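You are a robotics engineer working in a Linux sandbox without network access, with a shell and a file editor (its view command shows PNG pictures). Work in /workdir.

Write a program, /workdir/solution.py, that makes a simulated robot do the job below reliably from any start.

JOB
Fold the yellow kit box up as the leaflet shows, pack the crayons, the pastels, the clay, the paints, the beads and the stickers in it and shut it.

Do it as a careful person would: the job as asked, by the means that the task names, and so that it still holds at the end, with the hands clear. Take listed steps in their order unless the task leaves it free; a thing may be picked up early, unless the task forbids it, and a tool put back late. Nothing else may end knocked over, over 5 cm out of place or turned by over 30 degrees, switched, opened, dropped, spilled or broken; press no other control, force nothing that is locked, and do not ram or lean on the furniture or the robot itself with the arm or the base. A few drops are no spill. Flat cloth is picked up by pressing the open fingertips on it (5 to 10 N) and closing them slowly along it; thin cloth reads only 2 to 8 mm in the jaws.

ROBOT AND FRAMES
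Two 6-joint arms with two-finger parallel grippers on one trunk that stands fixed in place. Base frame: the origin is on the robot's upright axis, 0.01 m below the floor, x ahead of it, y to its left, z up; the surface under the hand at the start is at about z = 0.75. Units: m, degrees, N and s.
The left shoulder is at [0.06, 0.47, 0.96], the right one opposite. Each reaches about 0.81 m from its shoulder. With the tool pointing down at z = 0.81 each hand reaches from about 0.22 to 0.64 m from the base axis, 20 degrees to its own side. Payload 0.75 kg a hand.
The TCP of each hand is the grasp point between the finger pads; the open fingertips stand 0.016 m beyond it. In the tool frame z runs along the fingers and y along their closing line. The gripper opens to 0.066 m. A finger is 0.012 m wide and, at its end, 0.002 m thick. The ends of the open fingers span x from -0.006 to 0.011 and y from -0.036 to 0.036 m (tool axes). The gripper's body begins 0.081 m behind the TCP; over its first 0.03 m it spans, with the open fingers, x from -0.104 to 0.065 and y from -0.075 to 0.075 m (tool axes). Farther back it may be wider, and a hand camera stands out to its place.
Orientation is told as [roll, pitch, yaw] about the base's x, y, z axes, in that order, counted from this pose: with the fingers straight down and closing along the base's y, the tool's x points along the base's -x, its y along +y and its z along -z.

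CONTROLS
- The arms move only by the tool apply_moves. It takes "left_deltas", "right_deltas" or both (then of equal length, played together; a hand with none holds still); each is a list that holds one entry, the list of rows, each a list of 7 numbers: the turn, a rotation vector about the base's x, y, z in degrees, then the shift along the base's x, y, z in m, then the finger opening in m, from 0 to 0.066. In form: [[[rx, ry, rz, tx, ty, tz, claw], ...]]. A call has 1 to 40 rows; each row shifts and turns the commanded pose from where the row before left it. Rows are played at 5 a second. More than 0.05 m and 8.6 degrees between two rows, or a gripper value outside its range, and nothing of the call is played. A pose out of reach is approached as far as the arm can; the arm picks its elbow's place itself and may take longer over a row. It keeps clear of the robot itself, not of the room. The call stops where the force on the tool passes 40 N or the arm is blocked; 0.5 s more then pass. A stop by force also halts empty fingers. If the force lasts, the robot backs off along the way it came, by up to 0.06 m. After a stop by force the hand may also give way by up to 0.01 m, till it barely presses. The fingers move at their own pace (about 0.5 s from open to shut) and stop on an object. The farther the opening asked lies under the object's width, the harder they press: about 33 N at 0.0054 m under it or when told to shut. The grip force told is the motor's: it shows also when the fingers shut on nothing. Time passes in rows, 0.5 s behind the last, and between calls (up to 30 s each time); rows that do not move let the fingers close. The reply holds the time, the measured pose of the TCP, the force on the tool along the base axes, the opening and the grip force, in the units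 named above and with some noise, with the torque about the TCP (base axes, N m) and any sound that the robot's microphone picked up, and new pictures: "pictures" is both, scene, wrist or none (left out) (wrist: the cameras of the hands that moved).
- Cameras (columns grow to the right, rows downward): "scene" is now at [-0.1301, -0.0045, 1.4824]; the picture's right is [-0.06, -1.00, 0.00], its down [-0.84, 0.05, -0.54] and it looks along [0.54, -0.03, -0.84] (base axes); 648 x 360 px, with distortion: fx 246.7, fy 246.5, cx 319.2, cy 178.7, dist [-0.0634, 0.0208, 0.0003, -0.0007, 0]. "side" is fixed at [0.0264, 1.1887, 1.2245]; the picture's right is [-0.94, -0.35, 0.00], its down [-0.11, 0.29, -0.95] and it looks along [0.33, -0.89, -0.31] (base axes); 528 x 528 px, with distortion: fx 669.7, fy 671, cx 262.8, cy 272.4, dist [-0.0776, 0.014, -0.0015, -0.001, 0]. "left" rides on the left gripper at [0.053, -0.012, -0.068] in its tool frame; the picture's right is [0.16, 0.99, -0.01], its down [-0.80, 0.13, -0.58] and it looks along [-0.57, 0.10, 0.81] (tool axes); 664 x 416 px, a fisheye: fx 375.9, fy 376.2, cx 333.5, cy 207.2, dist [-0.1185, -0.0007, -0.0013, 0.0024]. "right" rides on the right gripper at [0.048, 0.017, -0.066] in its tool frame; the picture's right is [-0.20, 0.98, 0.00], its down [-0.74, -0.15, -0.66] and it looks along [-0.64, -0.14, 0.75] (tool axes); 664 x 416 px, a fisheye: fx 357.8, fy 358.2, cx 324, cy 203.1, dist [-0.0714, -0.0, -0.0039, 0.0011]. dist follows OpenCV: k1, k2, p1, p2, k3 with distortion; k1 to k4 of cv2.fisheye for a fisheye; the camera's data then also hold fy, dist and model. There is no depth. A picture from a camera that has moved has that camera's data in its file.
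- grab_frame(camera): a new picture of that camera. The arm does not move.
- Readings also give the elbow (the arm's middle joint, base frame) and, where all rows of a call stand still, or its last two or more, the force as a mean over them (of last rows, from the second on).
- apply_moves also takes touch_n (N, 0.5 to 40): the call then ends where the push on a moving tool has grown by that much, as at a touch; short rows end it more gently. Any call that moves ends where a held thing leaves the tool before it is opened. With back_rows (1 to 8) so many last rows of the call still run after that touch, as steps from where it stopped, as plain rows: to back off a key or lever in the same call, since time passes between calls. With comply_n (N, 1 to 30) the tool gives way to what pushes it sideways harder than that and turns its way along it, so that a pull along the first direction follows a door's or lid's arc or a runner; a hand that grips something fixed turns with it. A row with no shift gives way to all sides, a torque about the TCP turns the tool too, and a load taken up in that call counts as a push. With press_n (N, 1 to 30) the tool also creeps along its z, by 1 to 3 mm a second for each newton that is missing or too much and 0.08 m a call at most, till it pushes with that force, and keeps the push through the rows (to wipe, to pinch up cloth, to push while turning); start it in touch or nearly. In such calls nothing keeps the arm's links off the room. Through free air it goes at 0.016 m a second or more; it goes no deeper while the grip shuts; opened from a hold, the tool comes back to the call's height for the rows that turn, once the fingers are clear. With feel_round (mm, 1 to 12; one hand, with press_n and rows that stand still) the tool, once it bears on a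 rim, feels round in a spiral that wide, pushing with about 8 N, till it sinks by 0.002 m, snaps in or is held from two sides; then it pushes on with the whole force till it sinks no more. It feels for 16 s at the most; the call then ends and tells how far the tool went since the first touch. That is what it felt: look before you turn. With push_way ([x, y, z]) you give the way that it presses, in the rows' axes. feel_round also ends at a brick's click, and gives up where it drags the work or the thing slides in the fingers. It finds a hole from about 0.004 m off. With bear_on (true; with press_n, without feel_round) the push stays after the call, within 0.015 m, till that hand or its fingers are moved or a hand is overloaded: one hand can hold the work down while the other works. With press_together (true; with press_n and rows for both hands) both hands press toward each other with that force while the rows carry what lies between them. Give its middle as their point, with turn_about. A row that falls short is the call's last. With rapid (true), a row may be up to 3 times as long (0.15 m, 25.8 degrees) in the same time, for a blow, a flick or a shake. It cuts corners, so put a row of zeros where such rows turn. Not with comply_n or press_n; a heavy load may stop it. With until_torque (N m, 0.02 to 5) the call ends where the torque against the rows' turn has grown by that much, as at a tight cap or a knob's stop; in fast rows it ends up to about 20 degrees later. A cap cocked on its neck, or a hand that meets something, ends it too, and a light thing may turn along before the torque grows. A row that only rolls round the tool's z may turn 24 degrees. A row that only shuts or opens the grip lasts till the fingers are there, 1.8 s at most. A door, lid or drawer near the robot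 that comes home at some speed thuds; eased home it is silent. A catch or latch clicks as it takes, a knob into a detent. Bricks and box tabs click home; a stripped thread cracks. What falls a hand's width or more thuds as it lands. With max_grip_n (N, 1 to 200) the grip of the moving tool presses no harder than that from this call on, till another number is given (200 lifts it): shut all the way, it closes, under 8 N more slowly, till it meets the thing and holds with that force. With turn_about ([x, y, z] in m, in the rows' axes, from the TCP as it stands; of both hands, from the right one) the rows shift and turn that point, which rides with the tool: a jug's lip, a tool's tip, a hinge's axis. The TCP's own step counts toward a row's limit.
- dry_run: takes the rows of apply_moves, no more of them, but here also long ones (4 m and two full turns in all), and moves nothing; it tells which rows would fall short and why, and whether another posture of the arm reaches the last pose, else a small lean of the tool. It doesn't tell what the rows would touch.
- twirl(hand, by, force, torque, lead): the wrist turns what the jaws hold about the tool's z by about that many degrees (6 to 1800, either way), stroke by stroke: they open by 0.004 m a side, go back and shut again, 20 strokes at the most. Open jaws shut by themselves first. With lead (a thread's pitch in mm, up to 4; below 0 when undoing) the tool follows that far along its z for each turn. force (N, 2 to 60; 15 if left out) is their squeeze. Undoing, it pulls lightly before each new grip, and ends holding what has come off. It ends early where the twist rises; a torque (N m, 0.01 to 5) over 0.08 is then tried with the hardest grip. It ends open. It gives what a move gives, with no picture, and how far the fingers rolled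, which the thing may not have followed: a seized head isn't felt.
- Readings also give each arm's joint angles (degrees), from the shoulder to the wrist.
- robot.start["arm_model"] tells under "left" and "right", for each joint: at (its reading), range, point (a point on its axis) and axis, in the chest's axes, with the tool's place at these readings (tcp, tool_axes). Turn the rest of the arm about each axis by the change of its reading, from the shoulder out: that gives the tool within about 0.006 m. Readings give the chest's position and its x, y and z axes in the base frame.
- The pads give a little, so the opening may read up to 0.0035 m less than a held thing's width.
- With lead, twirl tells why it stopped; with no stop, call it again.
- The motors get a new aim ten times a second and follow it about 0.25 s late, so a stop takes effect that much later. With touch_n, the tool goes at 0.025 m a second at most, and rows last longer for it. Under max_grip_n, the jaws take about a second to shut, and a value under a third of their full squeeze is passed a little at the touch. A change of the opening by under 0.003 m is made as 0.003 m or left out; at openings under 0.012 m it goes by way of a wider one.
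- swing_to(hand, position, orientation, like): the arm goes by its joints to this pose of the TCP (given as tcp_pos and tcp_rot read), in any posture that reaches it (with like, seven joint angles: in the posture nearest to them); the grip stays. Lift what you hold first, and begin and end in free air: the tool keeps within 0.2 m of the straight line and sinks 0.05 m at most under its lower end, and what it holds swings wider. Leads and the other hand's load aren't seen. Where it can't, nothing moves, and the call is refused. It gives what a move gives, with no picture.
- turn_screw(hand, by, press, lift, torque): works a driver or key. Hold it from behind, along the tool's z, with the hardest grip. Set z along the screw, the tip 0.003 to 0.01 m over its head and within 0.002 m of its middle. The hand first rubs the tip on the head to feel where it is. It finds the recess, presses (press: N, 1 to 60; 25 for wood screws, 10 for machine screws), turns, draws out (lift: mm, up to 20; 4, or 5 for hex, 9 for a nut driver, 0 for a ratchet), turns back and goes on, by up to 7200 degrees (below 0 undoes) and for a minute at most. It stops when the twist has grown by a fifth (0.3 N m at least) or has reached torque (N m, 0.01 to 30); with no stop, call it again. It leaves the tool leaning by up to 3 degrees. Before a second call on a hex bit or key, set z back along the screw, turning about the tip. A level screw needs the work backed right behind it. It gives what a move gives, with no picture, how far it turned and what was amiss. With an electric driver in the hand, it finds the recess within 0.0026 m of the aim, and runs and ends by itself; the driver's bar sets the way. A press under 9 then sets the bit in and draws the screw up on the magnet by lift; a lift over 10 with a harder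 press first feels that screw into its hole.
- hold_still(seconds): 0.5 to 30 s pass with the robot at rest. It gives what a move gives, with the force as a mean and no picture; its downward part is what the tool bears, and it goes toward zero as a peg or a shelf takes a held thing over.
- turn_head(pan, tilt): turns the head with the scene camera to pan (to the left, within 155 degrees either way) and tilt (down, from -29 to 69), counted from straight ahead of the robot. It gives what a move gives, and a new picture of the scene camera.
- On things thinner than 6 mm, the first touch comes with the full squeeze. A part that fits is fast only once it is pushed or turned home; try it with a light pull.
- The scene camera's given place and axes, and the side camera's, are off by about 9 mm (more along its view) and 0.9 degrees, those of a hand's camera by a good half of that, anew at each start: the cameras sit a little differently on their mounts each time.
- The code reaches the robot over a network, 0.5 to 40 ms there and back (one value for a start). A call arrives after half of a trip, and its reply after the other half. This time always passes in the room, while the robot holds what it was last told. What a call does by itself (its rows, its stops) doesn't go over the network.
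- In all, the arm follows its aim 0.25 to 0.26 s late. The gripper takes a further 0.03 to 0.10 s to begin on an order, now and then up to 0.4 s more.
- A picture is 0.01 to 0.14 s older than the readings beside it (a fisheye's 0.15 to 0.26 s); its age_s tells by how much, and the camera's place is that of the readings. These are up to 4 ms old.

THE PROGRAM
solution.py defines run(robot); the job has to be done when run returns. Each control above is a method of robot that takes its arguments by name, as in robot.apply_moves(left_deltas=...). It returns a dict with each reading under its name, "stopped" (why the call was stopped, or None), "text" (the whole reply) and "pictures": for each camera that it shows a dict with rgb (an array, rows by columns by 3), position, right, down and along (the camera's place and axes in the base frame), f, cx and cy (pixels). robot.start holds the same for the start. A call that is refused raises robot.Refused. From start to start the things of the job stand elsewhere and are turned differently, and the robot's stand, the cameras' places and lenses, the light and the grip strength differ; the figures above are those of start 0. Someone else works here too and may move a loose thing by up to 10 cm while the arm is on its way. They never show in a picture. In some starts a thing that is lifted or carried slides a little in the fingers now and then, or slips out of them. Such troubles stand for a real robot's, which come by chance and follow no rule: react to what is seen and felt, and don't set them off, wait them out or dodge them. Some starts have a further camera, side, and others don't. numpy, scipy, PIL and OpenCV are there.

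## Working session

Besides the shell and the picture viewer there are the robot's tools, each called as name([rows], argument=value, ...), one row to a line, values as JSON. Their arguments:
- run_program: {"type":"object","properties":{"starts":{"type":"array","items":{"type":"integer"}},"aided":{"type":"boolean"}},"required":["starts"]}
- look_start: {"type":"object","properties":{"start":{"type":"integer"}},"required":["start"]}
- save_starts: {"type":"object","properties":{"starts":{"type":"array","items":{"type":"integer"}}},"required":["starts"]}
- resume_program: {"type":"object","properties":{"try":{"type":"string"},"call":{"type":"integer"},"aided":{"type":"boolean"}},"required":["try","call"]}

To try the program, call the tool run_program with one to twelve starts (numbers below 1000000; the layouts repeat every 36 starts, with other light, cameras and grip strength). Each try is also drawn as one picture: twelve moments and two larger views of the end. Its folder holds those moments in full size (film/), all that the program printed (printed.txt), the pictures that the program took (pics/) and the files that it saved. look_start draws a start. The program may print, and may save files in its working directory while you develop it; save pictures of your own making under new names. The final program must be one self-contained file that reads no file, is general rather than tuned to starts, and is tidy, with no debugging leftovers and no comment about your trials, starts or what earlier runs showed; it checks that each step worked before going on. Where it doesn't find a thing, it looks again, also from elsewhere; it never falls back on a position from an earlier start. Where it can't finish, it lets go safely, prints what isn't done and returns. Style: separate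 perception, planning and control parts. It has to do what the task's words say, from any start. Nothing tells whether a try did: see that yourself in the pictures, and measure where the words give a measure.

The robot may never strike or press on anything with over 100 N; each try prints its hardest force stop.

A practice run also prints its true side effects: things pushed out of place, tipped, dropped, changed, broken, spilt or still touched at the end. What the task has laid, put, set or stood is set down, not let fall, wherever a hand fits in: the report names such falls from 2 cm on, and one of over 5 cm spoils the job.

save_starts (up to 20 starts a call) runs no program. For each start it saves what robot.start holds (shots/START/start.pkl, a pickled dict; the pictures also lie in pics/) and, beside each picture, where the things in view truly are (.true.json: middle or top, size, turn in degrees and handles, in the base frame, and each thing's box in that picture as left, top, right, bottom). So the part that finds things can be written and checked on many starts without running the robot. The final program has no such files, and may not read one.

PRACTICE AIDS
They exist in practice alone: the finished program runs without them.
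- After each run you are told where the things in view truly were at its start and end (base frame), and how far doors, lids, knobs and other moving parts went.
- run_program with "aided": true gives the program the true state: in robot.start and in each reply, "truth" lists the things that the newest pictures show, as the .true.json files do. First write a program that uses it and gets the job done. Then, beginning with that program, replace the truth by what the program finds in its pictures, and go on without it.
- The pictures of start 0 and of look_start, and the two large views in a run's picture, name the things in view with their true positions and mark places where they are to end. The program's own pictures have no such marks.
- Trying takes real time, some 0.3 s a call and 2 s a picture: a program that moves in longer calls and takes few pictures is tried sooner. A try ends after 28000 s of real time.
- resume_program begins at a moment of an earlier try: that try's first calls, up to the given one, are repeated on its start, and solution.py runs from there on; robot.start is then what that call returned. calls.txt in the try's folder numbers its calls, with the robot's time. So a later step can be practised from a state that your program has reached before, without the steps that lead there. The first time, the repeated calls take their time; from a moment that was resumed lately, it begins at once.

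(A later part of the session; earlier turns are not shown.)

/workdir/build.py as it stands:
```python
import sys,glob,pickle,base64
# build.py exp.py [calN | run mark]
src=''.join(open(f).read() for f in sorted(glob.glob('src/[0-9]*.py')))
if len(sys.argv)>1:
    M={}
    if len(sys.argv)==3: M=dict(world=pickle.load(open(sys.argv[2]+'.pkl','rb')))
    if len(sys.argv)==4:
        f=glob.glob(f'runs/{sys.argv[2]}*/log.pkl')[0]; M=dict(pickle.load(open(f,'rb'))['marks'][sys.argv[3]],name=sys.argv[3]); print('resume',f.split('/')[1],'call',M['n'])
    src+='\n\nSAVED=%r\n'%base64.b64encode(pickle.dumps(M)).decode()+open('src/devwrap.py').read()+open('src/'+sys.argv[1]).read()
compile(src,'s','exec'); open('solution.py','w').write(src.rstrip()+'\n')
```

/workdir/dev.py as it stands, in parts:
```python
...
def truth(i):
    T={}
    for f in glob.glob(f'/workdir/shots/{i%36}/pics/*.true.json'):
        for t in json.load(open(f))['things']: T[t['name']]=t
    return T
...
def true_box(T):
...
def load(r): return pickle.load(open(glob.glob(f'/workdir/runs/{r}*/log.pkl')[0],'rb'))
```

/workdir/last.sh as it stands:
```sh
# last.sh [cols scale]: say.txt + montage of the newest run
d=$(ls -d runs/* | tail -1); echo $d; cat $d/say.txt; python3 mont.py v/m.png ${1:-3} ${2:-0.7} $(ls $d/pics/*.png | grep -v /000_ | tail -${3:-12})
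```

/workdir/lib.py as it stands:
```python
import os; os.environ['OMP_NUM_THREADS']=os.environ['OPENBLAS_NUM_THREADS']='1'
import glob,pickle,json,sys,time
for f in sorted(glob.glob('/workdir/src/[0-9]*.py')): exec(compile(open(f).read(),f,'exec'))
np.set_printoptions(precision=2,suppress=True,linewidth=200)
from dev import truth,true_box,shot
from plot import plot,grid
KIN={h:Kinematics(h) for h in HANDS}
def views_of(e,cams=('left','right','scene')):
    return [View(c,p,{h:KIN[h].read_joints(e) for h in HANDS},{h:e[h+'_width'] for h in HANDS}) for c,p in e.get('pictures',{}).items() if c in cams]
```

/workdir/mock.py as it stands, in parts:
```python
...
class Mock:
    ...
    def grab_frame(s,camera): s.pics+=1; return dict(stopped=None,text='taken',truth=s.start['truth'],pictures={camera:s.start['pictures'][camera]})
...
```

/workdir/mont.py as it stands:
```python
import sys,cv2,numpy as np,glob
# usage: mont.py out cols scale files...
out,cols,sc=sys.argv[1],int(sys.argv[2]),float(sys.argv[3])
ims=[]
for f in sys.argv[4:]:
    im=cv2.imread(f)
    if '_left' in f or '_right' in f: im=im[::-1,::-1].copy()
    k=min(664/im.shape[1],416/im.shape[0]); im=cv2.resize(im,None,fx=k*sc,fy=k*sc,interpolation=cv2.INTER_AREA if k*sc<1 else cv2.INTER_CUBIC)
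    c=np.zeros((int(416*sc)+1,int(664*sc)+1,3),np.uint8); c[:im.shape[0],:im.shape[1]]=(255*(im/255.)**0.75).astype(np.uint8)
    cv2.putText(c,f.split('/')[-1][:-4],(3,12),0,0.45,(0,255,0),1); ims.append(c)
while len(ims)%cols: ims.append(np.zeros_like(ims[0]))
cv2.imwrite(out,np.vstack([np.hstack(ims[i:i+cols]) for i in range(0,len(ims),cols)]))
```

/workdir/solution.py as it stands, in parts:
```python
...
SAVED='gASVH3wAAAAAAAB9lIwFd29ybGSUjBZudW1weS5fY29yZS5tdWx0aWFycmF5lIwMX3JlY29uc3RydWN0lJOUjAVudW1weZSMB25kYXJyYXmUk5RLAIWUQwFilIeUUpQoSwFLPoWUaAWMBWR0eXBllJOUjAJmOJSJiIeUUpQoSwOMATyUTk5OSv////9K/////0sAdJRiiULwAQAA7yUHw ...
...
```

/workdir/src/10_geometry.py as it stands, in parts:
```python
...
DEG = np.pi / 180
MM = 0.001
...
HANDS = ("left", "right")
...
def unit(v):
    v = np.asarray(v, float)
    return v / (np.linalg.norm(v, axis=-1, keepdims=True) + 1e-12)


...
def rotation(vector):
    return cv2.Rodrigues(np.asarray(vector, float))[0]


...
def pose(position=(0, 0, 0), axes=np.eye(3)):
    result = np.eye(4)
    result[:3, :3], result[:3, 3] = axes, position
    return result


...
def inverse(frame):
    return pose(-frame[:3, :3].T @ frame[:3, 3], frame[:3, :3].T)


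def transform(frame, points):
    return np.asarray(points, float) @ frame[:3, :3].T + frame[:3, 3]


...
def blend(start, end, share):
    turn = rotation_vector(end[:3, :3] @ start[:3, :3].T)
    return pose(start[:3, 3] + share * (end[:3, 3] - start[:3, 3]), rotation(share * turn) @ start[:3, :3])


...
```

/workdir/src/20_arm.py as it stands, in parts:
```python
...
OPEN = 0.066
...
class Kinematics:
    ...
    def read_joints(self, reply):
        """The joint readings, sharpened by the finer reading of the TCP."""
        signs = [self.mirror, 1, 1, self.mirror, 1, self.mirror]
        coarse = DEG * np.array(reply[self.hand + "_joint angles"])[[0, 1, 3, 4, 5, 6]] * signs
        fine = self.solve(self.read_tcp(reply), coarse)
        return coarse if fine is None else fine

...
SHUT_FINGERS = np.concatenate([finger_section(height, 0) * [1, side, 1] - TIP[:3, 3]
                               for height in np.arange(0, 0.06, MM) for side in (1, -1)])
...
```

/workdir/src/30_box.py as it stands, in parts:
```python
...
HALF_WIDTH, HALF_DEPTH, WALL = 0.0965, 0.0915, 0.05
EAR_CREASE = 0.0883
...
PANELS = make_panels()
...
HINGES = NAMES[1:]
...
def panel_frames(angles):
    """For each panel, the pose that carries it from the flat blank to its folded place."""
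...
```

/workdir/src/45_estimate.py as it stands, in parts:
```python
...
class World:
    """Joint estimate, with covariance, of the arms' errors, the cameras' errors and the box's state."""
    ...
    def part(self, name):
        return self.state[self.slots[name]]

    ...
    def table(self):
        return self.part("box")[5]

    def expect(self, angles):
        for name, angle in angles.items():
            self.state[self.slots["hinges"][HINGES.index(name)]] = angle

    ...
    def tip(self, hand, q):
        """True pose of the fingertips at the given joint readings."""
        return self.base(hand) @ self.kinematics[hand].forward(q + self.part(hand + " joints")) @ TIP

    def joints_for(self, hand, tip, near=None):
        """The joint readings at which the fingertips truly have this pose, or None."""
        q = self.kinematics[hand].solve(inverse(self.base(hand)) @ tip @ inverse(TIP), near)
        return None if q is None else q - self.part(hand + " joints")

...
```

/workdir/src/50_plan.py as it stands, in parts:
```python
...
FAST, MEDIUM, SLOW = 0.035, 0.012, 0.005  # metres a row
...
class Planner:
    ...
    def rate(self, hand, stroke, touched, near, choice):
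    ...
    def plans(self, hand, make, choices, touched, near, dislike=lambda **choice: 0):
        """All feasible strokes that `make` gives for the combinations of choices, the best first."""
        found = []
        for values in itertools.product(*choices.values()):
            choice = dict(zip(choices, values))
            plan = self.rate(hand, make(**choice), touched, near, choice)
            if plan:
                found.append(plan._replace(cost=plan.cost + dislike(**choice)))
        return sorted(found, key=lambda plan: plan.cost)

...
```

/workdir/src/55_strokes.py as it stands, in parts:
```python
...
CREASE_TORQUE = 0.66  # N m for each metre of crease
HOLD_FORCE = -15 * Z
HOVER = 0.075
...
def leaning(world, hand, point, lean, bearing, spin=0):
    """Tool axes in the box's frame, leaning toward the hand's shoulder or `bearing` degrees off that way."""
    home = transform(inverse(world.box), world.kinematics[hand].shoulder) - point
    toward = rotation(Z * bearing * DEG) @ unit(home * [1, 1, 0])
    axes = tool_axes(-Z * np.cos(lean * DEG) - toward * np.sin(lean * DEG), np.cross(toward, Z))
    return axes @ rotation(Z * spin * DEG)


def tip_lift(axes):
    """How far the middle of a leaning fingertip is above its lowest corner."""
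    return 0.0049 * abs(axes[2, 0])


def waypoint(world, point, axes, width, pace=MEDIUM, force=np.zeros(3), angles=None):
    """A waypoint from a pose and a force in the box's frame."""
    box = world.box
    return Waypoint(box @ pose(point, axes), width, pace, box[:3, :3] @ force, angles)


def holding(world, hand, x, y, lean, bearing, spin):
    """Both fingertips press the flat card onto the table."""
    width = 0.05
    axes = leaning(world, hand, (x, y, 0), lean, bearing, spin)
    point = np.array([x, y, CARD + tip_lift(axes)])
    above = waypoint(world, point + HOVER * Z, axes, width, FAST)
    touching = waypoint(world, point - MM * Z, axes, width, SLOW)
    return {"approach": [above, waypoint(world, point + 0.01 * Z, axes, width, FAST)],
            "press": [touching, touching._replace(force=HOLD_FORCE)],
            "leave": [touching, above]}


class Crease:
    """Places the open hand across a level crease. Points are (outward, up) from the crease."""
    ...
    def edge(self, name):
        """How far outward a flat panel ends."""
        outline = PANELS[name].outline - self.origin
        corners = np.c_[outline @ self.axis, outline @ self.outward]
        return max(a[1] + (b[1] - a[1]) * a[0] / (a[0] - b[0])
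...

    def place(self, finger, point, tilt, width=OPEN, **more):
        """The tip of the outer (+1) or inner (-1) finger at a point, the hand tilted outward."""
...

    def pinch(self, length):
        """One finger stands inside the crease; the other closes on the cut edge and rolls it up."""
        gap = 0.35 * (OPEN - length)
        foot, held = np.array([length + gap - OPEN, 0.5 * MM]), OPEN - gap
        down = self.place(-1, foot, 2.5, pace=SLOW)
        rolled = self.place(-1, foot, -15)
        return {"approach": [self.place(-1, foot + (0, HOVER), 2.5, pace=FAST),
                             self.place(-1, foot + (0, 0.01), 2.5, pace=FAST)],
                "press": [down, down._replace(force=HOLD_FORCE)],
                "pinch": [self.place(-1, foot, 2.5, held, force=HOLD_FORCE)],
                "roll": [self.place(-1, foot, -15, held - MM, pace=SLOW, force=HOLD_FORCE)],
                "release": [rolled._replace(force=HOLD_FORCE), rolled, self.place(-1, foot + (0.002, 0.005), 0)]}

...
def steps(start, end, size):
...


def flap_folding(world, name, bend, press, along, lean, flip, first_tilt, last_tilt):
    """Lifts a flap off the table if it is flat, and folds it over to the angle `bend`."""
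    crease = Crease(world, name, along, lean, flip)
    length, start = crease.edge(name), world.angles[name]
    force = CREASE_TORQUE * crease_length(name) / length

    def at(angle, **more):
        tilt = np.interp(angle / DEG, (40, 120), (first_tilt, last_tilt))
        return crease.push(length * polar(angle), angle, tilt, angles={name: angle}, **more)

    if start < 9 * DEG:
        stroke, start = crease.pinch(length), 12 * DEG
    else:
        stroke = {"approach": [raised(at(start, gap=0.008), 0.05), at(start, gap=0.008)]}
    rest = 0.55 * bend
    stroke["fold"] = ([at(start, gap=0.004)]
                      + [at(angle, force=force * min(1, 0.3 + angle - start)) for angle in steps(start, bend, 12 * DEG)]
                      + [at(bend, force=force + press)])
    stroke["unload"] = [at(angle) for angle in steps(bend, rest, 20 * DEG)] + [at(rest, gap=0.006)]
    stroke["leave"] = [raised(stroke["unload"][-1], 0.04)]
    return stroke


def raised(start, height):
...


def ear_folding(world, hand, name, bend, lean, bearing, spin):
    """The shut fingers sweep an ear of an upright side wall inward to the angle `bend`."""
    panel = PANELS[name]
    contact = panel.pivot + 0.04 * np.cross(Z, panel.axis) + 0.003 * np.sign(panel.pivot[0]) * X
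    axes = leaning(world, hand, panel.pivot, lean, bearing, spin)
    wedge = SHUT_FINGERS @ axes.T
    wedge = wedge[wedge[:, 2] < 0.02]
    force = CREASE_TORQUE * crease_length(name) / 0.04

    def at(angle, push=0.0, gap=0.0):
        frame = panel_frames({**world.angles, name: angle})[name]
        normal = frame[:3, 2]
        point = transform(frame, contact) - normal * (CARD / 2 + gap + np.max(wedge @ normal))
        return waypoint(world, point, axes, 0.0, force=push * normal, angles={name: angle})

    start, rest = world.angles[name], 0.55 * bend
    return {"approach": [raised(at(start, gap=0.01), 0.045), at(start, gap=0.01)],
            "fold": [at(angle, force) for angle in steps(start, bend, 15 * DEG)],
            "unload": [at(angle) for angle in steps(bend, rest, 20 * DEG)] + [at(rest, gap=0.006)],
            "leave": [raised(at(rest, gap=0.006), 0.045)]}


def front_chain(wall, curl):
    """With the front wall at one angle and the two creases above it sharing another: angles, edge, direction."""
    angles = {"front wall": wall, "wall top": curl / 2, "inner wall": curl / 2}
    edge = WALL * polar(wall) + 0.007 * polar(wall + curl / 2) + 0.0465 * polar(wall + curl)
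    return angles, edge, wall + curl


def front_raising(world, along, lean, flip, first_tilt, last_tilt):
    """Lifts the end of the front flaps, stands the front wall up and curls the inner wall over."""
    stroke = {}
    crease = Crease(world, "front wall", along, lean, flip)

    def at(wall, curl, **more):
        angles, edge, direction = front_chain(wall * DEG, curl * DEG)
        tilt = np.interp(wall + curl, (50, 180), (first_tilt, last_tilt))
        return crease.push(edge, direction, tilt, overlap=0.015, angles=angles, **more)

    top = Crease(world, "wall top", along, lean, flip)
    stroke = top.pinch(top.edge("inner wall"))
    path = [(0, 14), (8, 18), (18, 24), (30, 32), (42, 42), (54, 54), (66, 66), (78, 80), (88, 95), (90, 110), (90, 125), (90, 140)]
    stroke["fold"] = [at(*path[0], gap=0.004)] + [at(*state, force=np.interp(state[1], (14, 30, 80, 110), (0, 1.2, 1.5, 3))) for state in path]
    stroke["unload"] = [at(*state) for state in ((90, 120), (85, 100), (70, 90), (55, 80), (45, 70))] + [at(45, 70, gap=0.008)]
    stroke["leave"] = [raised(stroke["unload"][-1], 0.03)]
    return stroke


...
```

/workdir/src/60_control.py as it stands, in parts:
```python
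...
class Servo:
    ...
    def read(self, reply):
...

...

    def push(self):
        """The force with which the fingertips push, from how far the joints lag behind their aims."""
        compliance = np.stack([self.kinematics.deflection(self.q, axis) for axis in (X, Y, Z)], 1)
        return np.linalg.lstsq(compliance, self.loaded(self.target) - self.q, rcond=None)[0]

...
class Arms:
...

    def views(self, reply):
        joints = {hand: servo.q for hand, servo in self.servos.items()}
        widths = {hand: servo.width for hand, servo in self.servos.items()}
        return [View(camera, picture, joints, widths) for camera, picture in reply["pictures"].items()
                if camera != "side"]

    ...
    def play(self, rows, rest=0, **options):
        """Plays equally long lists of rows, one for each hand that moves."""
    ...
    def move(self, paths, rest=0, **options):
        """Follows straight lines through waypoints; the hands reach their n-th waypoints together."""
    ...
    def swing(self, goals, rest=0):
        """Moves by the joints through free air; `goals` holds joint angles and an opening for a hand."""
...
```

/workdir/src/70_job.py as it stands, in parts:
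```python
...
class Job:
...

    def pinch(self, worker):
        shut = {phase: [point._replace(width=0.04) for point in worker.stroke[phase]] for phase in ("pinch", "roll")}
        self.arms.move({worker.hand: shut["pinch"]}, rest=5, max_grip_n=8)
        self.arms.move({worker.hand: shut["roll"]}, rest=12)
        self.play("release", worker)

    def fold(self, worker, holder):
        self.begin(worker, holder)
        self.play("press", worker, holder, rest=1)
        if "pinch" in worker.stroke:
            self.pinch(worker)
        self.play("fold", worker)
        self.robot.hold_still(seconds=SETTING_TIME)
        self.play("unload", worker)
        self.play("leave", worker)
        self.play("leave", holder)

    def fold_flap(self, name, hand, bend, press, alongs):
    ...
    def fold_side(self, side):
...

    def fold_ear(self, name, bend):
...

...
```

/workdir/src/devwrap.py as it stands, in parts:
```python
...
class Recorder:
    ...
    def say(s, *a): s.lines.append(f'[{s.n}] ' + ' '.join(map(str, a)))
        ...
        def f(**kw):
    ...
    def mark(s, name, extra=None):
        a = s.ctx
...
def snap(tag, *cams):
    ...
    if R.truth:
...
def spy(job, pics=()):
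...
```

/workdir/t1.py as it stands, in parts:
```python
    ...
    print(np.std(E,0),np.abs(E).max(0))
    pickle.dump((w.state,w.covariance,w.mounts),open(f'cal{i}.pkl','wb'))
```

```bash
cd /workdir && sh last.sh 5 0.45 20 | grep -v plan
```

```text
runs/016_start1
[8] before release l at [-105.4  -71.3    9.4] miss [ 9.3 -1.3 -2.6] push [ -4.1   4.1 -18.4] F [-4  4 10] w 40
[9] before release TRUE ([0.438, 0.0, 0.75], -169.0, 0) 
[12] before unload l at [  5.8 -63.6   8.7] miss [ 37.    6.4 -17.2] push [ 0.6 -1.2  1.4] F [ 2 -2  2] w 66
[13] before unload TRUE ([0.438, -0.001, 0.75], -169.0, 0) 
[14] before leave l at [-77.2 -70.2  42.6] miss [-0.3 -0.2 -0.2] push [ 0.4 -0.4  0.2] F [ 9 -8  2] w 66
[15] before leave TRUE ([0.438, -0.001, 0.75], -169.0, 0) 
[17] == mark s1 t 32.9
[23] before release l at [115.5 -70.9  10.3] miss [ 0.7 -0.9 -0.2] push [  0.5  -1.9 -12. ] F [ 5 -9 22] w 60
[24] before release TRUE ([0.438, -0.001, 0.75], -169.0, 0) rs=20.8
[27] before unload l at [ 37.  -69.6  33.7] miss [ 3.8  0.4 -1.8] push [-5.4 -0.2 -6.3] F [5 7 9] w 66
[28] before unload TRUE ([0.445, -0.001, 0.75], -172.0, 0) rbe=-5.1 rfe=-5.1 rs=137.0
[29] before leave l at [ 78.7 -70.9  49.2] miss [-0.1 -0.9 -1.8] push [ 0.7 -1.1  2.5] F [-4 11 -4] w 66
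[30] before leave TRUE ([0.445, -0.001, 0.75], -172.0, 0) rbe=-0.9 rfe=-0.9 rs=80.0
[32] == mark s2 t 65.8
[41] before unload l at [-65.2 -65.5  31.2] miss [-1.3 -0.1  0.1] push [ 0.1 -0.   0.4] F [  9 -10   1] w 0
[42] before unload TRUE ([0.445, -0.001, 0.75], -172.0, 0) 
[43] before leave l at [ -62.9 -116.1   29.2] miss [ 1.1  1.  -1.9] push [ 0.4 -0.8  1.9] F [-8 11 -5] w 0
[44] before leave TRUE ([0.445, -0.001, 0.75], -172.0, 0) 
[46] == mark e1 t 90.4
[51] before unload l at [ 65.6 -68.7  30.5] miss [ 6.8  1.7 -0.8] push [-0.2 -0.3  1.1] F [  7 -12   2] w 0
[52] before unload TRUE ([0.456, -0.005, 0.75], -174.0, 0) fw=-0.8 lbe=1.3 rfe=3.8 rs=115.9 wt=0.8
[53] before leave l at [  69.4 -117.    31. ] miss [ 4.6  2.6 -0.1] push [-0.5 -1.   0.6] F [-5 10 -4] w 0
[54] before leave TRUE ([0.457, -0.004, 0.75], -174.0, 0) lbe=1.3 rfe=8.1 rs=101.3
[56] == mark e2 t 110.1
[61] before release l at [  24.1 -163.2   10.4] miss [-0.9 -0.5 -1.1] push [  1.1  -1.  -12.2] F [ 12 -17  25] w 61
[62] before release TRUE ([0.457, -0.004, 0.75], -174.0, 0) iw=9.0 lbe=1.3 rbe=-1.3 rfe=6.6 wt=8.8
[65] before unload l at [ 20.9 -40.8  36.3] miss [-4.1 -8.3 -7.3] push [-0.3  0.3  1.6] F [-12  13  -4] w 66
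[66] before unload TRUE ([0.458, -0.005, 0.75], -174.0, 0) lbe=1.3 rfe=6.9 rs=76.2
[67] before leave l at [ 25.1 -92.2  86.9] miss [ 0.1  0.6 -3.6] push [-0.5  0.6  1.5] F [-10  11  -4] w 66
[68] before leave TRUE ([0.458, -0.005, 0.75], -174.0, 0) lbe=1.3 rbe=-1.3 rfe=6.9
[70] == mark f1 t 142.2
[74] before close l at [  -4.6 -107.3   23.2] miss [-4.6 -9.4 -5.1] push [ 0.4 -0.6  1.4] F [  6 -10   2] w 66
[75] before close TRUE ([0.458, -0.005, 0.75], -174.0, 0) lbe=1.3 rbe=-1.3 rfe=6.9 rs=76.2
[77] before leave l at [ -1.1 -88.2  16.4] miss [-1.1 -0.2 -2. ] push [ 0.8 -0.9  2.2] F [-4  8  0] w 0
[78] before leave TRUE ([0.457, -0.005, 0.75], -174.0, 0) lbe=1.3 rbe=-1.3 rfe=6.9 rs=76.2
[80] == mark f2 t 157.9
[83] end TRUE ([0.458, -0.004, 0.75], -174.0, 0) lbe=1.3 rbe=-1.3 rfe=6.9 rs=76.2
```

View /workdir/v/m.png

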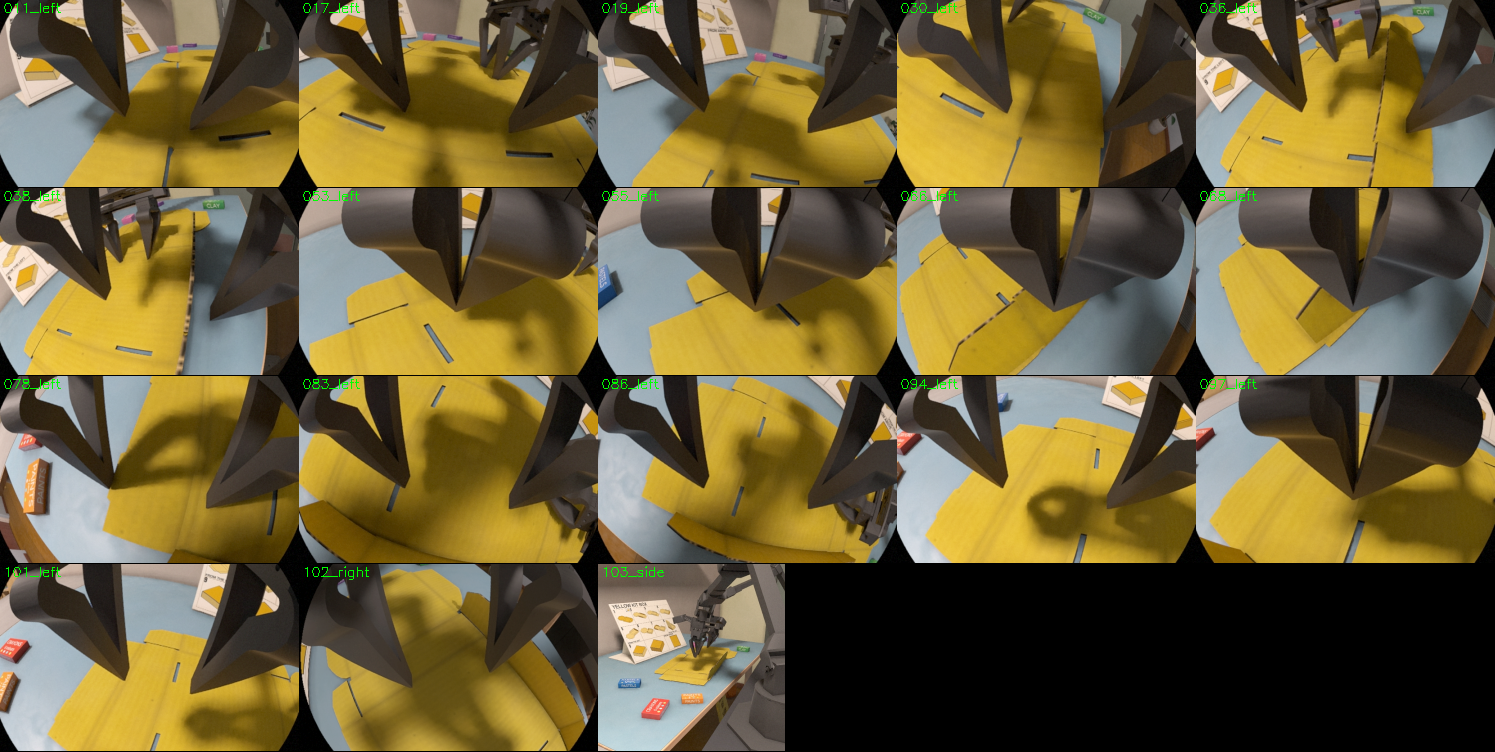

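```bash
cd /workdir && cat > calls.py <<'EOF'
# calls.py run first last [hand]: tips in the box frame per call
from lib import *
np.set_printoptions(precision=1)
L=pickle.load(open(sorted(glob.glob(f'runs/{sys.argv[1]}*/log.pkl'))[0],'rb'))['log']; w=World(KIN)
for e in L:
    if int(sys.argv[2])<=e['n']<=int(sys.argv[3]) and 'time_s' in e and 'state' in e:
        w.state=e['state']; B=inverse(w.box)
        for h in sys.argv[4:] or HANDS:
            T=B@w.tip(h,KIN[h].read_joints(e)); G=B@w.tip(h,e['servo'][h]['target'][0]); wd=e[h+'_width']
            print(e['n'],h[0],'t',e['time_s'],'f+',(T[:3,3]+T[:3,1]*wd/2)/MM,'f-',(T[:3,3]-T[:3,1]*wd/2)/MM,'miss',(T[:3,3]-G[:3,3])/MM,'w %.1f g %.0f'%(wd/MM,e[h+'_gripper_force']),*e['extra'])
EOF
python3 calls.py 016 2 10 left;python3 calls.py 016 19 27 left; python3 calls.py 016 58 63 left
```

```text
2 l t 6.1 f+ [-151.2  -70.9    9.6] f- [-85.2 -71.   12.5] miss [ 0.8 -1.  -2. ] w 66.1 g 0
3 l t 7.0 f+ [-152.7  -68.6   13.1] f- [-86.7 -68.9  15.9] miss [-0.6  1.3  1.5] w 66.1 g 0
4 l t 8.2 f+ [-150.7  -71.     8.4] f- [-84.7 -71.1  11.4] miss [ 1.4 -1.1 -3.1] w 66.1 g 0
5 l t 9.1 f+ [-151.8  -70.    11.2] f- [-85.8 -70.   14. ] miss [ 0.3  0.  -0.4] w 66.1 g 0
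6 l t 10.4 f+ [-151.9  -69.6    2.8] f- [-86.2 -70.2   5.4] miss [0.  0.1 1.1] w 65.8 g 0
7 l t 12.2 f+ [-145.9  -70.6    2.9] f- [-87.7 -70.5   5.2] miss [-0.5 -0.5  1. ] w 58.2 g 6
8 l t 16.7 f+ [-124.8  -71.2   14. ] f- [-86.1 -71.4   4.8] miss [ 9.3 -1.3 -2.6] w 39.8 g 0
10 l t 18.5 f+ [-154.6  -70.7    9. ] f- [-88.8 -70.9   8.8] miss [-0.6 -0.8 -0.6] w 65.8 g 0
19 l t 41.0 f+ [ 88.1 -70.3  12.4] f- [153.8 -70.4   9.7] miss [ 1.9 -0.3 -0.3] w 65.8 g 0
20 l t 42.0 f+ [ 86.8 -70.4  12.2] f- [152.6 -70.5   9.4] miss [ 0.6 -0.4 -0.6] w 65.8 g 0
21 l t 43.3 f+ [ 85.9 -70.9   2.9] f- [151.7 -71.   -0.1] miss [-0.3 -0.9 -0. ] w 65.8 g 0
22 l t 45.0 f+ [ 87.1 -70.7   2.9] f- [147.8 -71.    0.2] miss [ 1.2 -0.9  0. ] w 60.8 g 8
23 l t 49.6 f+ [ 86.6 -70.7   3. ] f- [144.4 -71.1  17.7] miss [ 0.7 -0.9 -0.2] w 59.6 g 7
25 l t 51.2 f+ [ 88.7 -69.3   6.4] f- [154.8 -69.6   6.7] miss [ 0.7  0.5 -1.3] w 66.1 g 0
26 l t 55.3 f+ [  5.9 -69.9  44.8] f- [ 68.2 -69.2  22.7] miss [ 3.8  0.4 -1.8] w 66.1 g 0
27 l t 61.8 f+ [  4.5 -70.9  44.1] f- [ 66.8 -70.2  21.9] miss [ 2.5 -0.6 -2.5] w 66.1 g 0
58 l t 116.0 f+ [  24.6 -199.2    9.7] f- [  25.  -133.2   12.9] miss [-0.2  0.2 -1. ] w 66.1 g 0
59 l t 117.4 f+ [  25.5 -199.9    0.1] f- [  25.8 -133.9    3. ] miss [ 0.6 -0.6 -0.7] w 66.1 g 0
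60 l t 119.1 f+ [  25.5 -199.6    0.2] f- [  25.7 -133.8    2.9] miss [ 0.6 -2.5 -0.8] w 65.8 g 7
61 l t 123.7 f+ [  23.  -192.7   17.5] f- [  25.2 -133.6    3.3] miss [-0.9 -0.5 -1.1] w 60.8 g 8
63 l t 125.3 f+ [  25.  -202.3    6.3] f- [  25.3 -136.2    6.1] miss [ 0.1 -0.8 -2.5] w 66.1 g 0
```

```bash
cd /workdir && cat >> src/devwrap.py <<'EOF'
def true_pose(T, angles):
    F = panel_frames(angles); A = []; B = []
    for t in T:
        n = t['name'].replace('yellow kit box ', '')
        if n == 'yellow kit box': A.append((0, 0)); B.append(t['centre'][:2])
        if n in HINGES: A.append(transform(F[n], PANELS[n].pivot)[:2]); B.append(t['pivot'][:2])
    A = np.array(A); B = np.array(B); a = A - A.mean(0); b = B - B.mean(0)
    M = pose(axes=rotation(Z * np.arctan2((a[:, 0] * b[:, 1] - a[:, 1] * b[:, 0]).sum(), (a * b).sum()))); M[:2, 3] = B.mean(0) - M[:2, :2] @ A.mean(0)
    return M
def sync(tag, *cams):
    """dev only: box pose and hinges from the truth; OFFSET = my frame from true frame"""
    w = R.ctx.world; T = []
    for c in cams: R.grab_frame(camera=c); T += [t for t in R.truth if t['name'] not in [u['name'] for u in T]]
    R.truth = T; snap(tag)
    if 'MOCK' in globals(): return
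    w.expect({t['name'][15:]: t['now'] * DEG for t in T if 'now' in t})
    B = pickle.loads(base64.b64decode(SAVED))['offset'] @ true_pose(T, w.angles)
    w.state[w.slots['box'][2:5]] = np.arctan2(B[1, 0], B[0, 0]), B[0, 3], B[1, 3]
EOF
python3 - <<'EOF'
s=open('build.py').read()
s=s.replace("    src+='\\n\\nSAVED","""    i=sys.argv[2][3:] if len(sys.argv)==3 else f.split('/')[1].split('start')[1] if len(sys.argv)==4 else ''
    if glob.glob(f'off{i}.pkl'): M['offset']=pickle.load(open(f'off{i}.pkl','rb'))
    src+='\\n\\nSAVED""")
open('build.py','w').write(s)
s=open('mock.py').read().replace("G={};","G={'MOCK':1};"); open('mock.py','w').write(s)
from lib import *
for i in (0,1):
    w=World(KIN); w.state,w.covariance,w.mounts=pickle.load(open(f'cal{i}.pkl','rb')); B=true_box(truth(i)); B[2,3]=0
    r,p,y,*t=w.part('box'); pickle.dump(pose(t,rotation(Z*y))@inverse(B),open(f'off{i}.pkl','wb'))
EOF
cat > src/e8.py <<'EOF'
def experiment(a, w):
    first = True
    for ln, tilt, down, grip in ((30, 2.5, 15, 8), (30, 4, 15, 8), (30, 4, 15, 13), (30, 2.5, 15, 13), (30, 5.5, 15, 13), (15, 2.5, 15, 8), (15, 4, 15, 13), (15, 4, 15, 20), (38, 4, 15, 13), (38, 4, 20, 18), (30, 1.2, 15, 13)):
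        C = {'left': (Crease(w, 'left side', -.07, -ln, 1), 'left side'), 'right': (Crease(w, 'left lid wing', .25, ln, -1), 'left lid wing')}
        def P(z, t, wd=None, ask=None, **k):
            out = {}
            for h, (c, n) in C.items():
                L = c.edge(n); gap = .35 * (OPEN - L); p = c.place(-1, (L + gap - OPEN, z), t, OPEN - gap if wd else OPEN, **k)
                out[h] = [p._replace(width=ask) if ask else p]
            return out
        F = -down * Z; W = lambda: ' '.join('%.1f/%.0f' % (a.servos[h].width / MM, R.last[h + '_gripper_force']) for h in HANDS)
        if first: a.swing({h: (w.joints_for(h, p[0].tip), OPEN) for h, p in P(.06, tilt).items()}); first = False
        a.move(P(.01, tilt), rest=1); a.move(P(.0005, tilt, pace=SLOW)); a.move(P(.0005, tilt, force=F), rest=1)
        a.move(P(.0005, tilt, 1, .046, force=F), rest=5, max_grip_n=grip); w1 = W()
        a.move(P(.0005, -3, 1, .046, force=F, pace=SLOW), rest=1); w2 = W()
        a.move(P(.0005, -6, 1, .046, force=F, pace=SLOW), rest=8); R.say((ln, tilt, down, grip), w1, '|', w2, '|', W()); sync('', 'left', 'right')
        a.move(P(.0005, -6, force=F), rest=1); a.move(P(.008, -6))
EOF
python3 build.py e8.py cal1 && time python3 mock.py 1
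```

```text
ERROR  experiment(a, a.world)
         ~~~~~~~~~~^^^^^^^^^^^^
  File "solution.py", line 1271, in experiment
    if first: a.swing({h: (w.joints_for(h, p[0].tip), OPEN) for h, p in P(.06, tilt).items()}); first = False
                                                                        ~^^^^^^^^^^^
  File "solution.py", line 1267, in P
    L = c.edge(n); gap = .35 * (OPEN - L); p = c.place(-1, (L + gap - OPEN, z), t, OPEN - gap if wd else OPEN, **k)
  File "solution.py", line 781, in edge
    return max(a[1] + (b[1] - a[1]) * a[0] / (a[0] - b[0])
               for a, b in zip(corners, np.roll(corners, -1, 0)) if a[0] * b[0] <= 0 and a[0] != b[0])
ValueError: max() iterable argument is empty

 time 0 calls 0 pics 0
real	0m0.397s
user	0m0.326s
sys	0m0.030s
```

```bash
cd /workdir && sed -i "s/'left lid wing', .25, ln/'left lid wing', .01, ln/" src/e8.py && python3 build.py e8.py cal1 && time python3 mock.py 1
```

```text
ok time 117 calls 89 pics 22
real	0m1.304s
user	0m1.196s
sys	0m0.051s
```

run_program(starts=[1], aided=true)

```text
start 1: the program ran to its end; ended at 123 s after 111 calls; force stops 0; side effects: the hand isn't clear of kit box; picture: runs/017_start1/film.png
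truly, at the start (base frame, m): yellow kit box middle [0.439, 0.0, 0.75], turned -169.0 degrees; crayons middle [0.403, 0.405, 0.757], turned -76.0 degrees; yellow kit box inside top [0.44, -0.002, 0.752], turned -169.0 degrees; pastels middle [0.587, 0.298, 0.758], turned -150.0 degrees; clay middle [0.333, -0.355, 0.76], turned 172.0 degrees; paints middle [0.335, 0.305, 0.758], turned -150.0 degrees; beads middle [0.621, -0.319, 0.759], turned -76.0 degrees; stickers middle [0.584, -0.494, 0.756], turned -10.0 degrees; yellow kit box right back ear middle [0.342, -0.138, 0.75], turned to 0.0 degrees (shut 90.0, open 0.0); yellow kit box right lid wing middle [0.374, -0.249, 0.75], turned to 0.0 degrees (shut 90.0, open 0.0); yellow kit box back wall middle [0.462, -0.115, 0.75], turned to -0.0 degrees (shut 90.0, open 0.0); yellow kit box lid middle [0.483, -0.225, 0.75], turned to 0.0 degrees (shut 90.0, open 0.0); yellow kit box right front ear middle [0.298, 0.092, 0.75], turned to -0.0 degrees (shut 90.0, open 0.0); yellow kit box front wall middle [0.417, 0.114, 0.75], turned to -0.0 degrees (shut 90.0, open 0.0); yellow kit box wall top middle [0.412, 0.142, 0.75], turned to -0.0 degrees (shut 90.0, open 0.0); yellow kit box inner wall middle [0.407, 0.17, 0.75], turned to 0.0 degrees (shut 90.0, open 0.0)
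truly, at the end (base frame, m): yellow kit box middle [0.339, 0.011, 0.75], turned -173.0 degrees; crayons middle [0.403, 0.405, 0.757], turned -76.0 degrees; yellow kit box inside top [0.339, 0.01, 0.752], turned -173.0 degrees; pastels middle [0.587, 0.298, 0.758], turned -150.0 degrees; clay middle [0.291, -0.371, 0.76], turned 180.0 degrees; paints middle [0.335, 0.305, 0.758], turned -150.0 degrees; beads middle [0.621, -0.319, 0.759], turned -76.0 degrees; stickers middle [0.584, -0.494, 0.756], turned -10.0 degrees; yellow kit box left lid wing middle [0.476, -0.206, 0.75], turned to 0.1 degrees (shut 90.0, open 0.0); yellow kit box left front ear middle [0.446, 0.142, 0.75], turned to 0.3 degrees (shut 90.0, open 0.0); yellow kit box left side middle [0.459, 0.025, 0.75], turned to 0.1 degrees (shut 90.0, open 0.0); yellow kit box lid middle [0.365, -0.215, 0.75], turned to 0.0 degrees (shut 90.0, open 0.0); yellow kit box left back ear middle [0.473, -0.09, 0.75], turned to 0.1 degrees (shut 90.0, open 0.0); yellow kit box front wall middle [0.325, 0.127, 0.75], turned to 0.0 degrees (shut 90.0, open 0.0); yellow kit box wall top middle [0.322, 0.156, 0.75], turned to -0.0 degrees (shut 90.0, open 0.0); yellow kit box lid flap middle [0.377, -0.322, 0.75], turned to 0.3 degrees (shut 90.0, open 0.0)
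truly, parts that move: yellow kit box right back ear turns from 90 (shut) to 0 (open) degrees: 0 at the start, 0 to 0 on the way, 0 at the end; yellow kit box right lid wing turns from 90 (shut) to 0 (open) degrees: 0 at the start, 0 to 0 on the way, 0 at the end; yellow kit box back wall turns from 90 (shut) to 0 (open) degrees: -0 at the start, -0 to -0 on the way, -0 at the end; yellow kit box lid turns from 90 (shut) to 0 (open) degrees: 0 at the start, 0 to 0 on the way, 0 at the end; yellow kit box right front ear turns from 90 (shut) to 0 (open) degrees: -0 at the start, -0 to -0 on the way, -0 at the end; yellow kit box front wall turns from 90 (shut) to 0 (open) degrees: -0 at the start, -0 to -0 on the way, 0 at the end; yellow kit box wall top turns from 90 (shut) to 0 (open) degrees: -0 at the start, -0 to -0 on the way, -0 at the end; yellow kit box inner wall turns from 90 (shut) to 0 (open) degrees: 0 at the start, 0 to 0 on the way, 0 at the end
```

```bash
cd /workdir && sh last.sh 5 0.45 20 | grep -v plan
```

```text
runs/017_start1
[7] (30, 2.5, 15, 8) 57.1/6 52.9/7 | 56.8/8 52.6/6 | 56.8/8 52.4/8
[9]  TRUE ([0.439, -0.001, 0.75], -168.0, 0) llw=10.4 ls=8.7
[17] (30, 4, 15, 8) 48.4/4 47.9/4 | 47.3/3 47.6/3 | 47.3/2 45.4/0
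[19]  TRUE ([0.435, -0.001, 0.75], -168.0, 0) ls=6.9
[27] (30, 4, 15, 13) 47.6/3 47.9/4 | 47.0/2 44.8/0 | 47.0/2 44.5/0
[29]  TRUE ([0.431, -0.001, 0.75], -167.0, 0) llw=1.2 ls=6.2
[37] (30, 2.5, 15, 13) 49.0/6 46.8/2 | 48.7/5 45.6/0 | 48.7/5 45.4/0
[39]  TRUE ([0.425, -0.003, 0.75], -167.0, 0) llw=1.2 ls=7.8
[47] (30, 5.5, 15, 13) 47.3/2 48.2/4 | 44.8/0 45.4/0 | 44.8/0 45.1/0
[49]  TRUE ([0.415, -0.002, 0.75], -167.0, 0) 
[57] (15, 2.5, 15, 8) 47.0/1 47.3/2 | 45.9/0 45.9/0 | 45.6/0 45.6/0
[59]  TRUE ([0.404, -0.002, 0.75], -168.0, 0) 
[67] (15, 4, 15, 13) 47.0/2 48.2/4 | 45.1/0 45.1/0 | 45.1/0 44.8/0
[69]  TRUE ([0.393, 0.001, 0.75], -169.0, 0) 
[77] (15, 4, 15, 20) 47.0/2 46.2/1 | 44.8/0 44.8/0 | 45.1/0 44.5/0
[79]  TRUE ([0.376, 0.003, 0.75], -170.0, 0) 
[87] (38, 4, 15, 13) 48.2/4 47.6/2 | 45.4/0 45.4/0 | 45.4/0 45.1/0
[89]  TRUE ([0.366, 0.006, 0.75], -171.0, 0) 
[97] (38, 4, 20, 18) 47.9/6 47.9/5 | 44.8/0 44.8/0 | 44.5/0 44.5/0
[99]  TRUE ([0.358, 0.008, 0.75], -172.0, 0) 
[107] (30, 1.2, 15, 13) 48.2/4 47.6/4 | 48.2/4 46.8/3 | 48.2/4 46.5/2
[109]  TRUE ([0.348, 0.01, 0.75], -173.0, 0) ls=6.7
```

```bash
cd /workdir && cat > ed.py <<'EOF'
import glob
def sub(f,a,b):
    f=glob.glob(f'/workdir/src/{f}*')[0]; s=open(f).read(); assert s.count(a)>=1,(f,a); open(f,'w').write(s.replace(a,b,1))
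def between(f,a,b,new):
    f=glob.glob(f'/workdir/src/{f}*')[0]; s=open(f).read(); i=s.index(a); j=s.index(b,i+1) if b else len(s); open(f,'w').write(s[:i]+new+s[j:])
EOF
python3 - <<'EOF'
from ed import *
between('55','    def pinch(self','    def push(self','''    def pinch(self, length, roll, level=2.0):
        """One finger stands inside the crease; the other closes on the cut edge and rolls it up.

        `level` is the tilt at which the outer finger just meets the table.
        """
        gap = 0.3 * (OPEN - length)
        foot, held = np.array([length + gap - OPEN, 0.5 * MM]), OPEN - gap
        down = self.place(1, (length + gap, -2.5 * MM), 7, pace=SLOW)
        rolled = self.place(-1, foot, -roll)
        return {"approach": [raised(down, HOVER), raised(down, 0.01)],
                "press": [down, down._replace(force=0.6 * HOLD_FORCE)],
                "rock": [self.place(-1, foot, -1, force=HOLD_FORCE)],
                "level": [self.place(-1, foot, level, force=HOLD_FORCE)],
                "pinch": [self.place(-1, foot, level, held, force=HOLD_FORCE)._replace(width=length - 0.003)],
                "roll": [self.place(-1, foot, -roll, held - MM, pace=SLOW, force=HOLD_FORCE)._replace(width=length - 0.003)],
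                "release": [rolled._replace(force=HOLD_FORCE), rolled, self.place(-1, foot + (0.002, 0.005), 0)]}

''')
sub('55','HOLD_FORCE = -15 * Z','HOLD_FORCE = -19 * Z')
sub('55','    width = 0.05\n','    width = OPEN\n')
sub('55','crease.pinch(length)','crease.pinch(length, 17)')
sub('55','top.pinch(top.edge("inner wall"))','top.pinch(top.edge("inner wall"), 32)')
between('55','def ear_folding','def front_chain','''def ear_folding(world, hand, name, bend, lean, bearing, spin):
    """The shut fingers sweep an ear inward to the angle `bend`; they push low so as not to tip its side wall."""
    panel = PANELS[name]
    aim = np.sign(panel.pivot) * (0.108, EAR_CREASE + 0.047, 0)
    axes = leaning(world, hand, panel.pivot, lean, bearing, spin)
    tipping = []

    def at(angle, push=0.0, gap=0.0):
        frame = panel_frames({**world.angles, name: angle})[name]
        wedge = aim + SHUT_FINGERS @ axes.T @ frame[:3, :3]
        wedge = wedge[within(panel.outline, wedge)]
        contact = wedge[np.argmax(wedge[:, 2])]
        tipping.append(np.cos(angle) * (abs(contact[0]) - HALF_WIDTH) / (abs(contact[1]) - EAR_CREASE))
        return waypoint(world, transform(frame, aim - (contact[2] + gap) * Z), axes, 0.0, force=push * frame[:3, 2],
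                        angles={name: angle})

    start, rest = world.angles[name], 0.55 * bend
    stroke = {"approach": [raised(at(start, gap=0.016), 0.06), at(start, gap=0.012)],
              "fold": [at(angle, EAR_FORCE) for angle in steps(start, bend, 15 * DEG)],
              "unload": [at(angle) for angle in steps(bend, rest, 20 * DEG)] + [at(rest, gap=0.008)],
              "leave": [raised(at(rest, gap=0.008), 0.06)]}
    return stroke if max(tipping) < 0.5 else None


''')
sub('55','HOVER = ','EAR_FORCE = 0.7\nHOVER = ')
sub('50','''            plan = self.rate(hand, make(**choice), touched, near, choice)
''','''            stroke = make(**choice)
            plan = stroke and self.rate(hand, stroke, touched, near, choice)
''')
open('src/10_geometry.py','a').write('''def within(outline, points, margin=0.0):
    """Which points lie over a convex outline, at least `margin` inside its edges."""
    inwards = np.cross(Z, unit(np.roll(outline, -1, 0) - outline))
    inwards *= np.sign(np.sum(inwards * (outline.mean(0) - outline), 1))[:, None]
    return np.all(points @ inwards.T - np.sum(inwards * outline, 1) > margin, -1)


''')
between('70','    def pinch(self','    def fold(self','''    def pinch(self, worker):
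        outer = self.arms.finger_heights(worker.hand)
        lower = np.argmin(outer)
        self.play("rock", worker, rest=1)
        inner = self.arms.finger_heights(worker.hand)
        rocked, levelled = worker.stroke["rock"][0].tip, worker.stroke["level"][0].tip
        share = np.clip((inner[lower] - outer[lower] - 0.3 * MM) / OPEN / (3 * DEG), 0, 2)
        fix = blend(rocked, levelled, share) @ inverse(levelled)
        self.arms.move({worker.hand: [point._replace(tip=fix @ point.tip) for point in worker.stroke["level"]]}, rest=1)
        R.say('heights', outer / MM, inner / MM, self.arms.finger_heights(worker.hand) / MM, 'share %.2f' % share)
        self.arms.move({worker.hand: [point._replace(tip=fix @ point.tip) for point in worker.stroke["pinch"]]}, rest=5, max_grip_n=9)
        R.say('pinched', self.arms.finger_heights(worker.hand) / MM, self.arms.servos[worker.hand].width)
        self.play("roll", worker, rest=12)
        R.say('rolled', self.arms.servos[worker.hand].width)
        self.play("release", worker)

''')
sub('60','    def views(self, reply)','''    def finger_heights(self, hand):
        tip = self.tip(hand)
        return tip[2, 3] - tip_lift(tip) + tip[2, 1] * self.servos[hand].width * np.array([0.5, -0.5]) - self.world.table

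    def views(self, reply)''')
EOF
cat > src/e7.py <<'EOF'
def experiment(a, w):
    j = spy(Job(a), ('unload', 'close'))
    S = [('s1', lambda: j.fold_side('left'), 'left side', 60), ('s2', lambda: j.fold_side('right'), 'right side', 60),
         ('e1', lambda: j.fold_ear('left front ear', 135 * DEG), 'left front ear', 50), ('e2', lambda: j.fold_ear('right front ear', 135 * DEG), 'right front ear', 50),
         ('f1', j.raise_front, 'front wall', 30), ('f2', j.lock_front, 'front wall', 80)]
    done = pickle.loads(base64.b64decode(SAVED)).get('name'); k = [s[0] for s in S].index(done) + 1 if done else 0
    for tag, f, n, least in S[k:]:
        f(); sync(tag, 'left', 'right'); R.mark(tag)
        if w.angles[n] < least * DEG: break
    snap('end', 'side')
EOF
python3 build.py e7.py cal1 && time python3 mock.py 1; grep plan /tmp/mock/say.txt
```

```text
ERROR ^^^^^^
  File "solution.py", line 1296, in experiment
    f(); sync(tag, 'left', 'right'); R.mark(tag)
    ~^^
  File "solution.py", line 1292, in <lambda>
    ('e1', lambda: j.fold_ear('left front ear', 135 * DEG), 'left front ear', 50), ('e2', lambda: j.fold_ear('right front ear', 135 * DEG), 'right front ear', 50),
                   ~~~~~~~~~~^^^^^^^^^^^^^^^^^^^^^^^^^^^^^
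  File "solution.py", line 1171, in fold_ear
    self.fold(*Planner.pair(workers, self.holders(other(hand), spot)))
               ~~~~~~~~~~~~^^^^^^^^^^^^^^^^^^^^^^^^^^^^^^^^^^^^^^^^^^
  File "solution.py", line 689, in pair
    raise Failure("there is no room for both hands")
Failure: there is no room for both hands

 time 67 calls 34 pics 6
[1] plan left 1.73 {'along': -0.07, 'lean': -30, 'flip': 1, 'first_tilt': 5, 'last_tilt': 0} [-28.2  58.   54.5 -34.3  59.3  65.3]
[1] plan right 0.09 {'x': 0.04, 'y': 0.06, 'lean': 15, 'bearing': -25, 'spin': 0} [ 52.1  40.8  84.7 -10.6  40.   33.1]
[21] plan left 0.18 {'along': -0.07, 'lean': -10, 'flip': -1, 'first_tilt': 20, 'last_tilt': 20} [-59.6  35.6  94.2   3.5  41.   17.2]
[21] plan right 0.18 {'x': 0.0, 'y': 0.06, 'lean': 15, 'bearing': 50, 'spin': 180} [ 42.1  48.7  69.5  14.9  52.6 115.5]
real	0m5.559s
user	0m5.226s
sys	0m0.137s
```

```bash
cd /workdir && cat > /tmp/a.py <<'EOF'
import sys; sys.path.insert(0,'/workdir')
from lib import *
import lib,inspect
s=open('/workdir/src/55_strokes.py').read().replace('return stroke if max(tipping) < 0.5 else None','return stroke,tipping'); exec(s)
w=World(KIN); w.state,w.covariance,w.mounts=pickle.load(open('cal1.pkl','rb'))
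w.expect({'left side':85*DEG,'right side':85*DEG,'left front ear':-14*DEG})
for n in ('left front ear','right front ear'):
  for lean in (15,25,35):
    for b in (-70,-35,0,35,70):
        print(n,lean,b,np.array([max(ear_folding(w,'left',n,135*DEG,lean,b,sp)[1]) for sp in range(-135,181,45)]))
EOF
python3 /tmp/a.py
```

```text
left front ear 15 -70 [0.9884 1.0572 1.2146 1.0487 1.1858 1.0208 1.2084 0.9049]
left front ear 15 -35 [0.8213 1.0172 0.9919 1.2583 0.9393 1.2651 0.9195 1.2377]
left front ear 15 0 [1.3166 0.7979 1.269  1.0913 1.5776 0.9219 1.2848 0.9173]
left front ear 15 35 [1.3442 1.518  1.1162 1.8574 1.1622 1.9679 1.1217 1.9867]
left front ear 15 70 [2.3695 1.5555 1.6582 1.2855 2.4027 1.9633 2.3134 1.2649]
left front ear 25 -70 [0.6719 0.8592 1.0454 0.8662 0.8226 0.8351 0.9047 0.7704]
left front ear 25 -35 [0.6972 0.8429 0.8295 1.1579 0.7965 0.8252 0.779  1.0182]
left front ear 25 0 [1.2151 0.6947 1.1001 0.9346 1.4237 0.8167 1.1147 0.9918]
left front ear 25 35 [1.238  1.6378 0.9759 2.136  1.4471 2.4289 1.0078 2.4823]
left front ear 25 70 [3.9497 1.7763 2.2931 1.3177 5.0271 2.5376 3.7077 1.376 ]
left front ear 35 -70 [0.3884 0.7374 0.794  0.7502 0.4148 0.7191 0.3451 0.669 ]
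left front ear 35 -35 [0.5581 0.8143 0.7046 0.9572 0.6694 0.8327 0.6537 0.847 ]
left front ear 35 0 [1.0659 0.6758 0.9401 0.9494 1.3153 0.7374 0.947  0.8413]
left front ear 35 35 [1.1614 1.3805 0.86   1.412  1.3737 2.0246 0.935  1.1738]
left front ear 35 70 [4.165  1.6141 2.1785 1.3915 6.3748 1.4309 3.8147 1.1916]
right front ear 15 -70 [1.4213 0.8118 1.4368 0.9033 1.3676 0.7314 1.2159 0.9909]
right front ear 15 -35 [0.8342 1.0785 0.8563 1.33   0.9053 1.0899 0.7627 1.1629]
right front ear 15 0 [1.0923 0.9374 0.9875 0.9681 1.258  0.9802 1.0191 0.8486]
right front ear 15 35 [1.0384 1.1273 1.1771 0.9628 1.2093 0.9869 1.2286 1.003 ]
right front ear 15 70 [1.3358 1.3572 1.1055 1.5535 1.3534 1.5872 1.378  1.5831]
right front ear 25 -70 [1.2721 0.7357 1.2762 0.9297 1.2526 0.6807 1.0499 0.825 ]
right front ear 25 -35 [0.7137 0.884  0.7338 1.0939 0.7648 0.8927 0.644  0.9483]
right front ear 25 0 [0.9198 0.7989 0.8659 0.8317 0.8935 0.8294 0.4716 0.7462]
right front ear 25 35 [0.9356 0.8817 1.0167 0.9869 1.0771 1.0114 0.9794 0.6956]
right front ear 25 70 [1.1517 1.3559 1.3165 1.4145 1.6781 1.5769 1.7963 1.2558]
right front ear 35 -70 [1.1248 0.638  1.1166 0.7769 1.0694 0.7379 0.9061 0.9038]
right front ear 35 -35 [0.5363 0.7479 0.5916 0.9121 0.6434 0.7551 0.495  0.797 ]
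right front ear 35 0 [0.716  0.6957 0.398  0.729  0.8005 0.719  0.3754 0.6544]
right front ear 35 35 [0.8518 0.54   0.2954 0.6444 0.9513 0.7317 0.2957 0.3021]
right front ear 35 70 [ 2.0741  1.3928  1.7542  1.2516  2.7084  1.3296  2.7323 37.0261]
```

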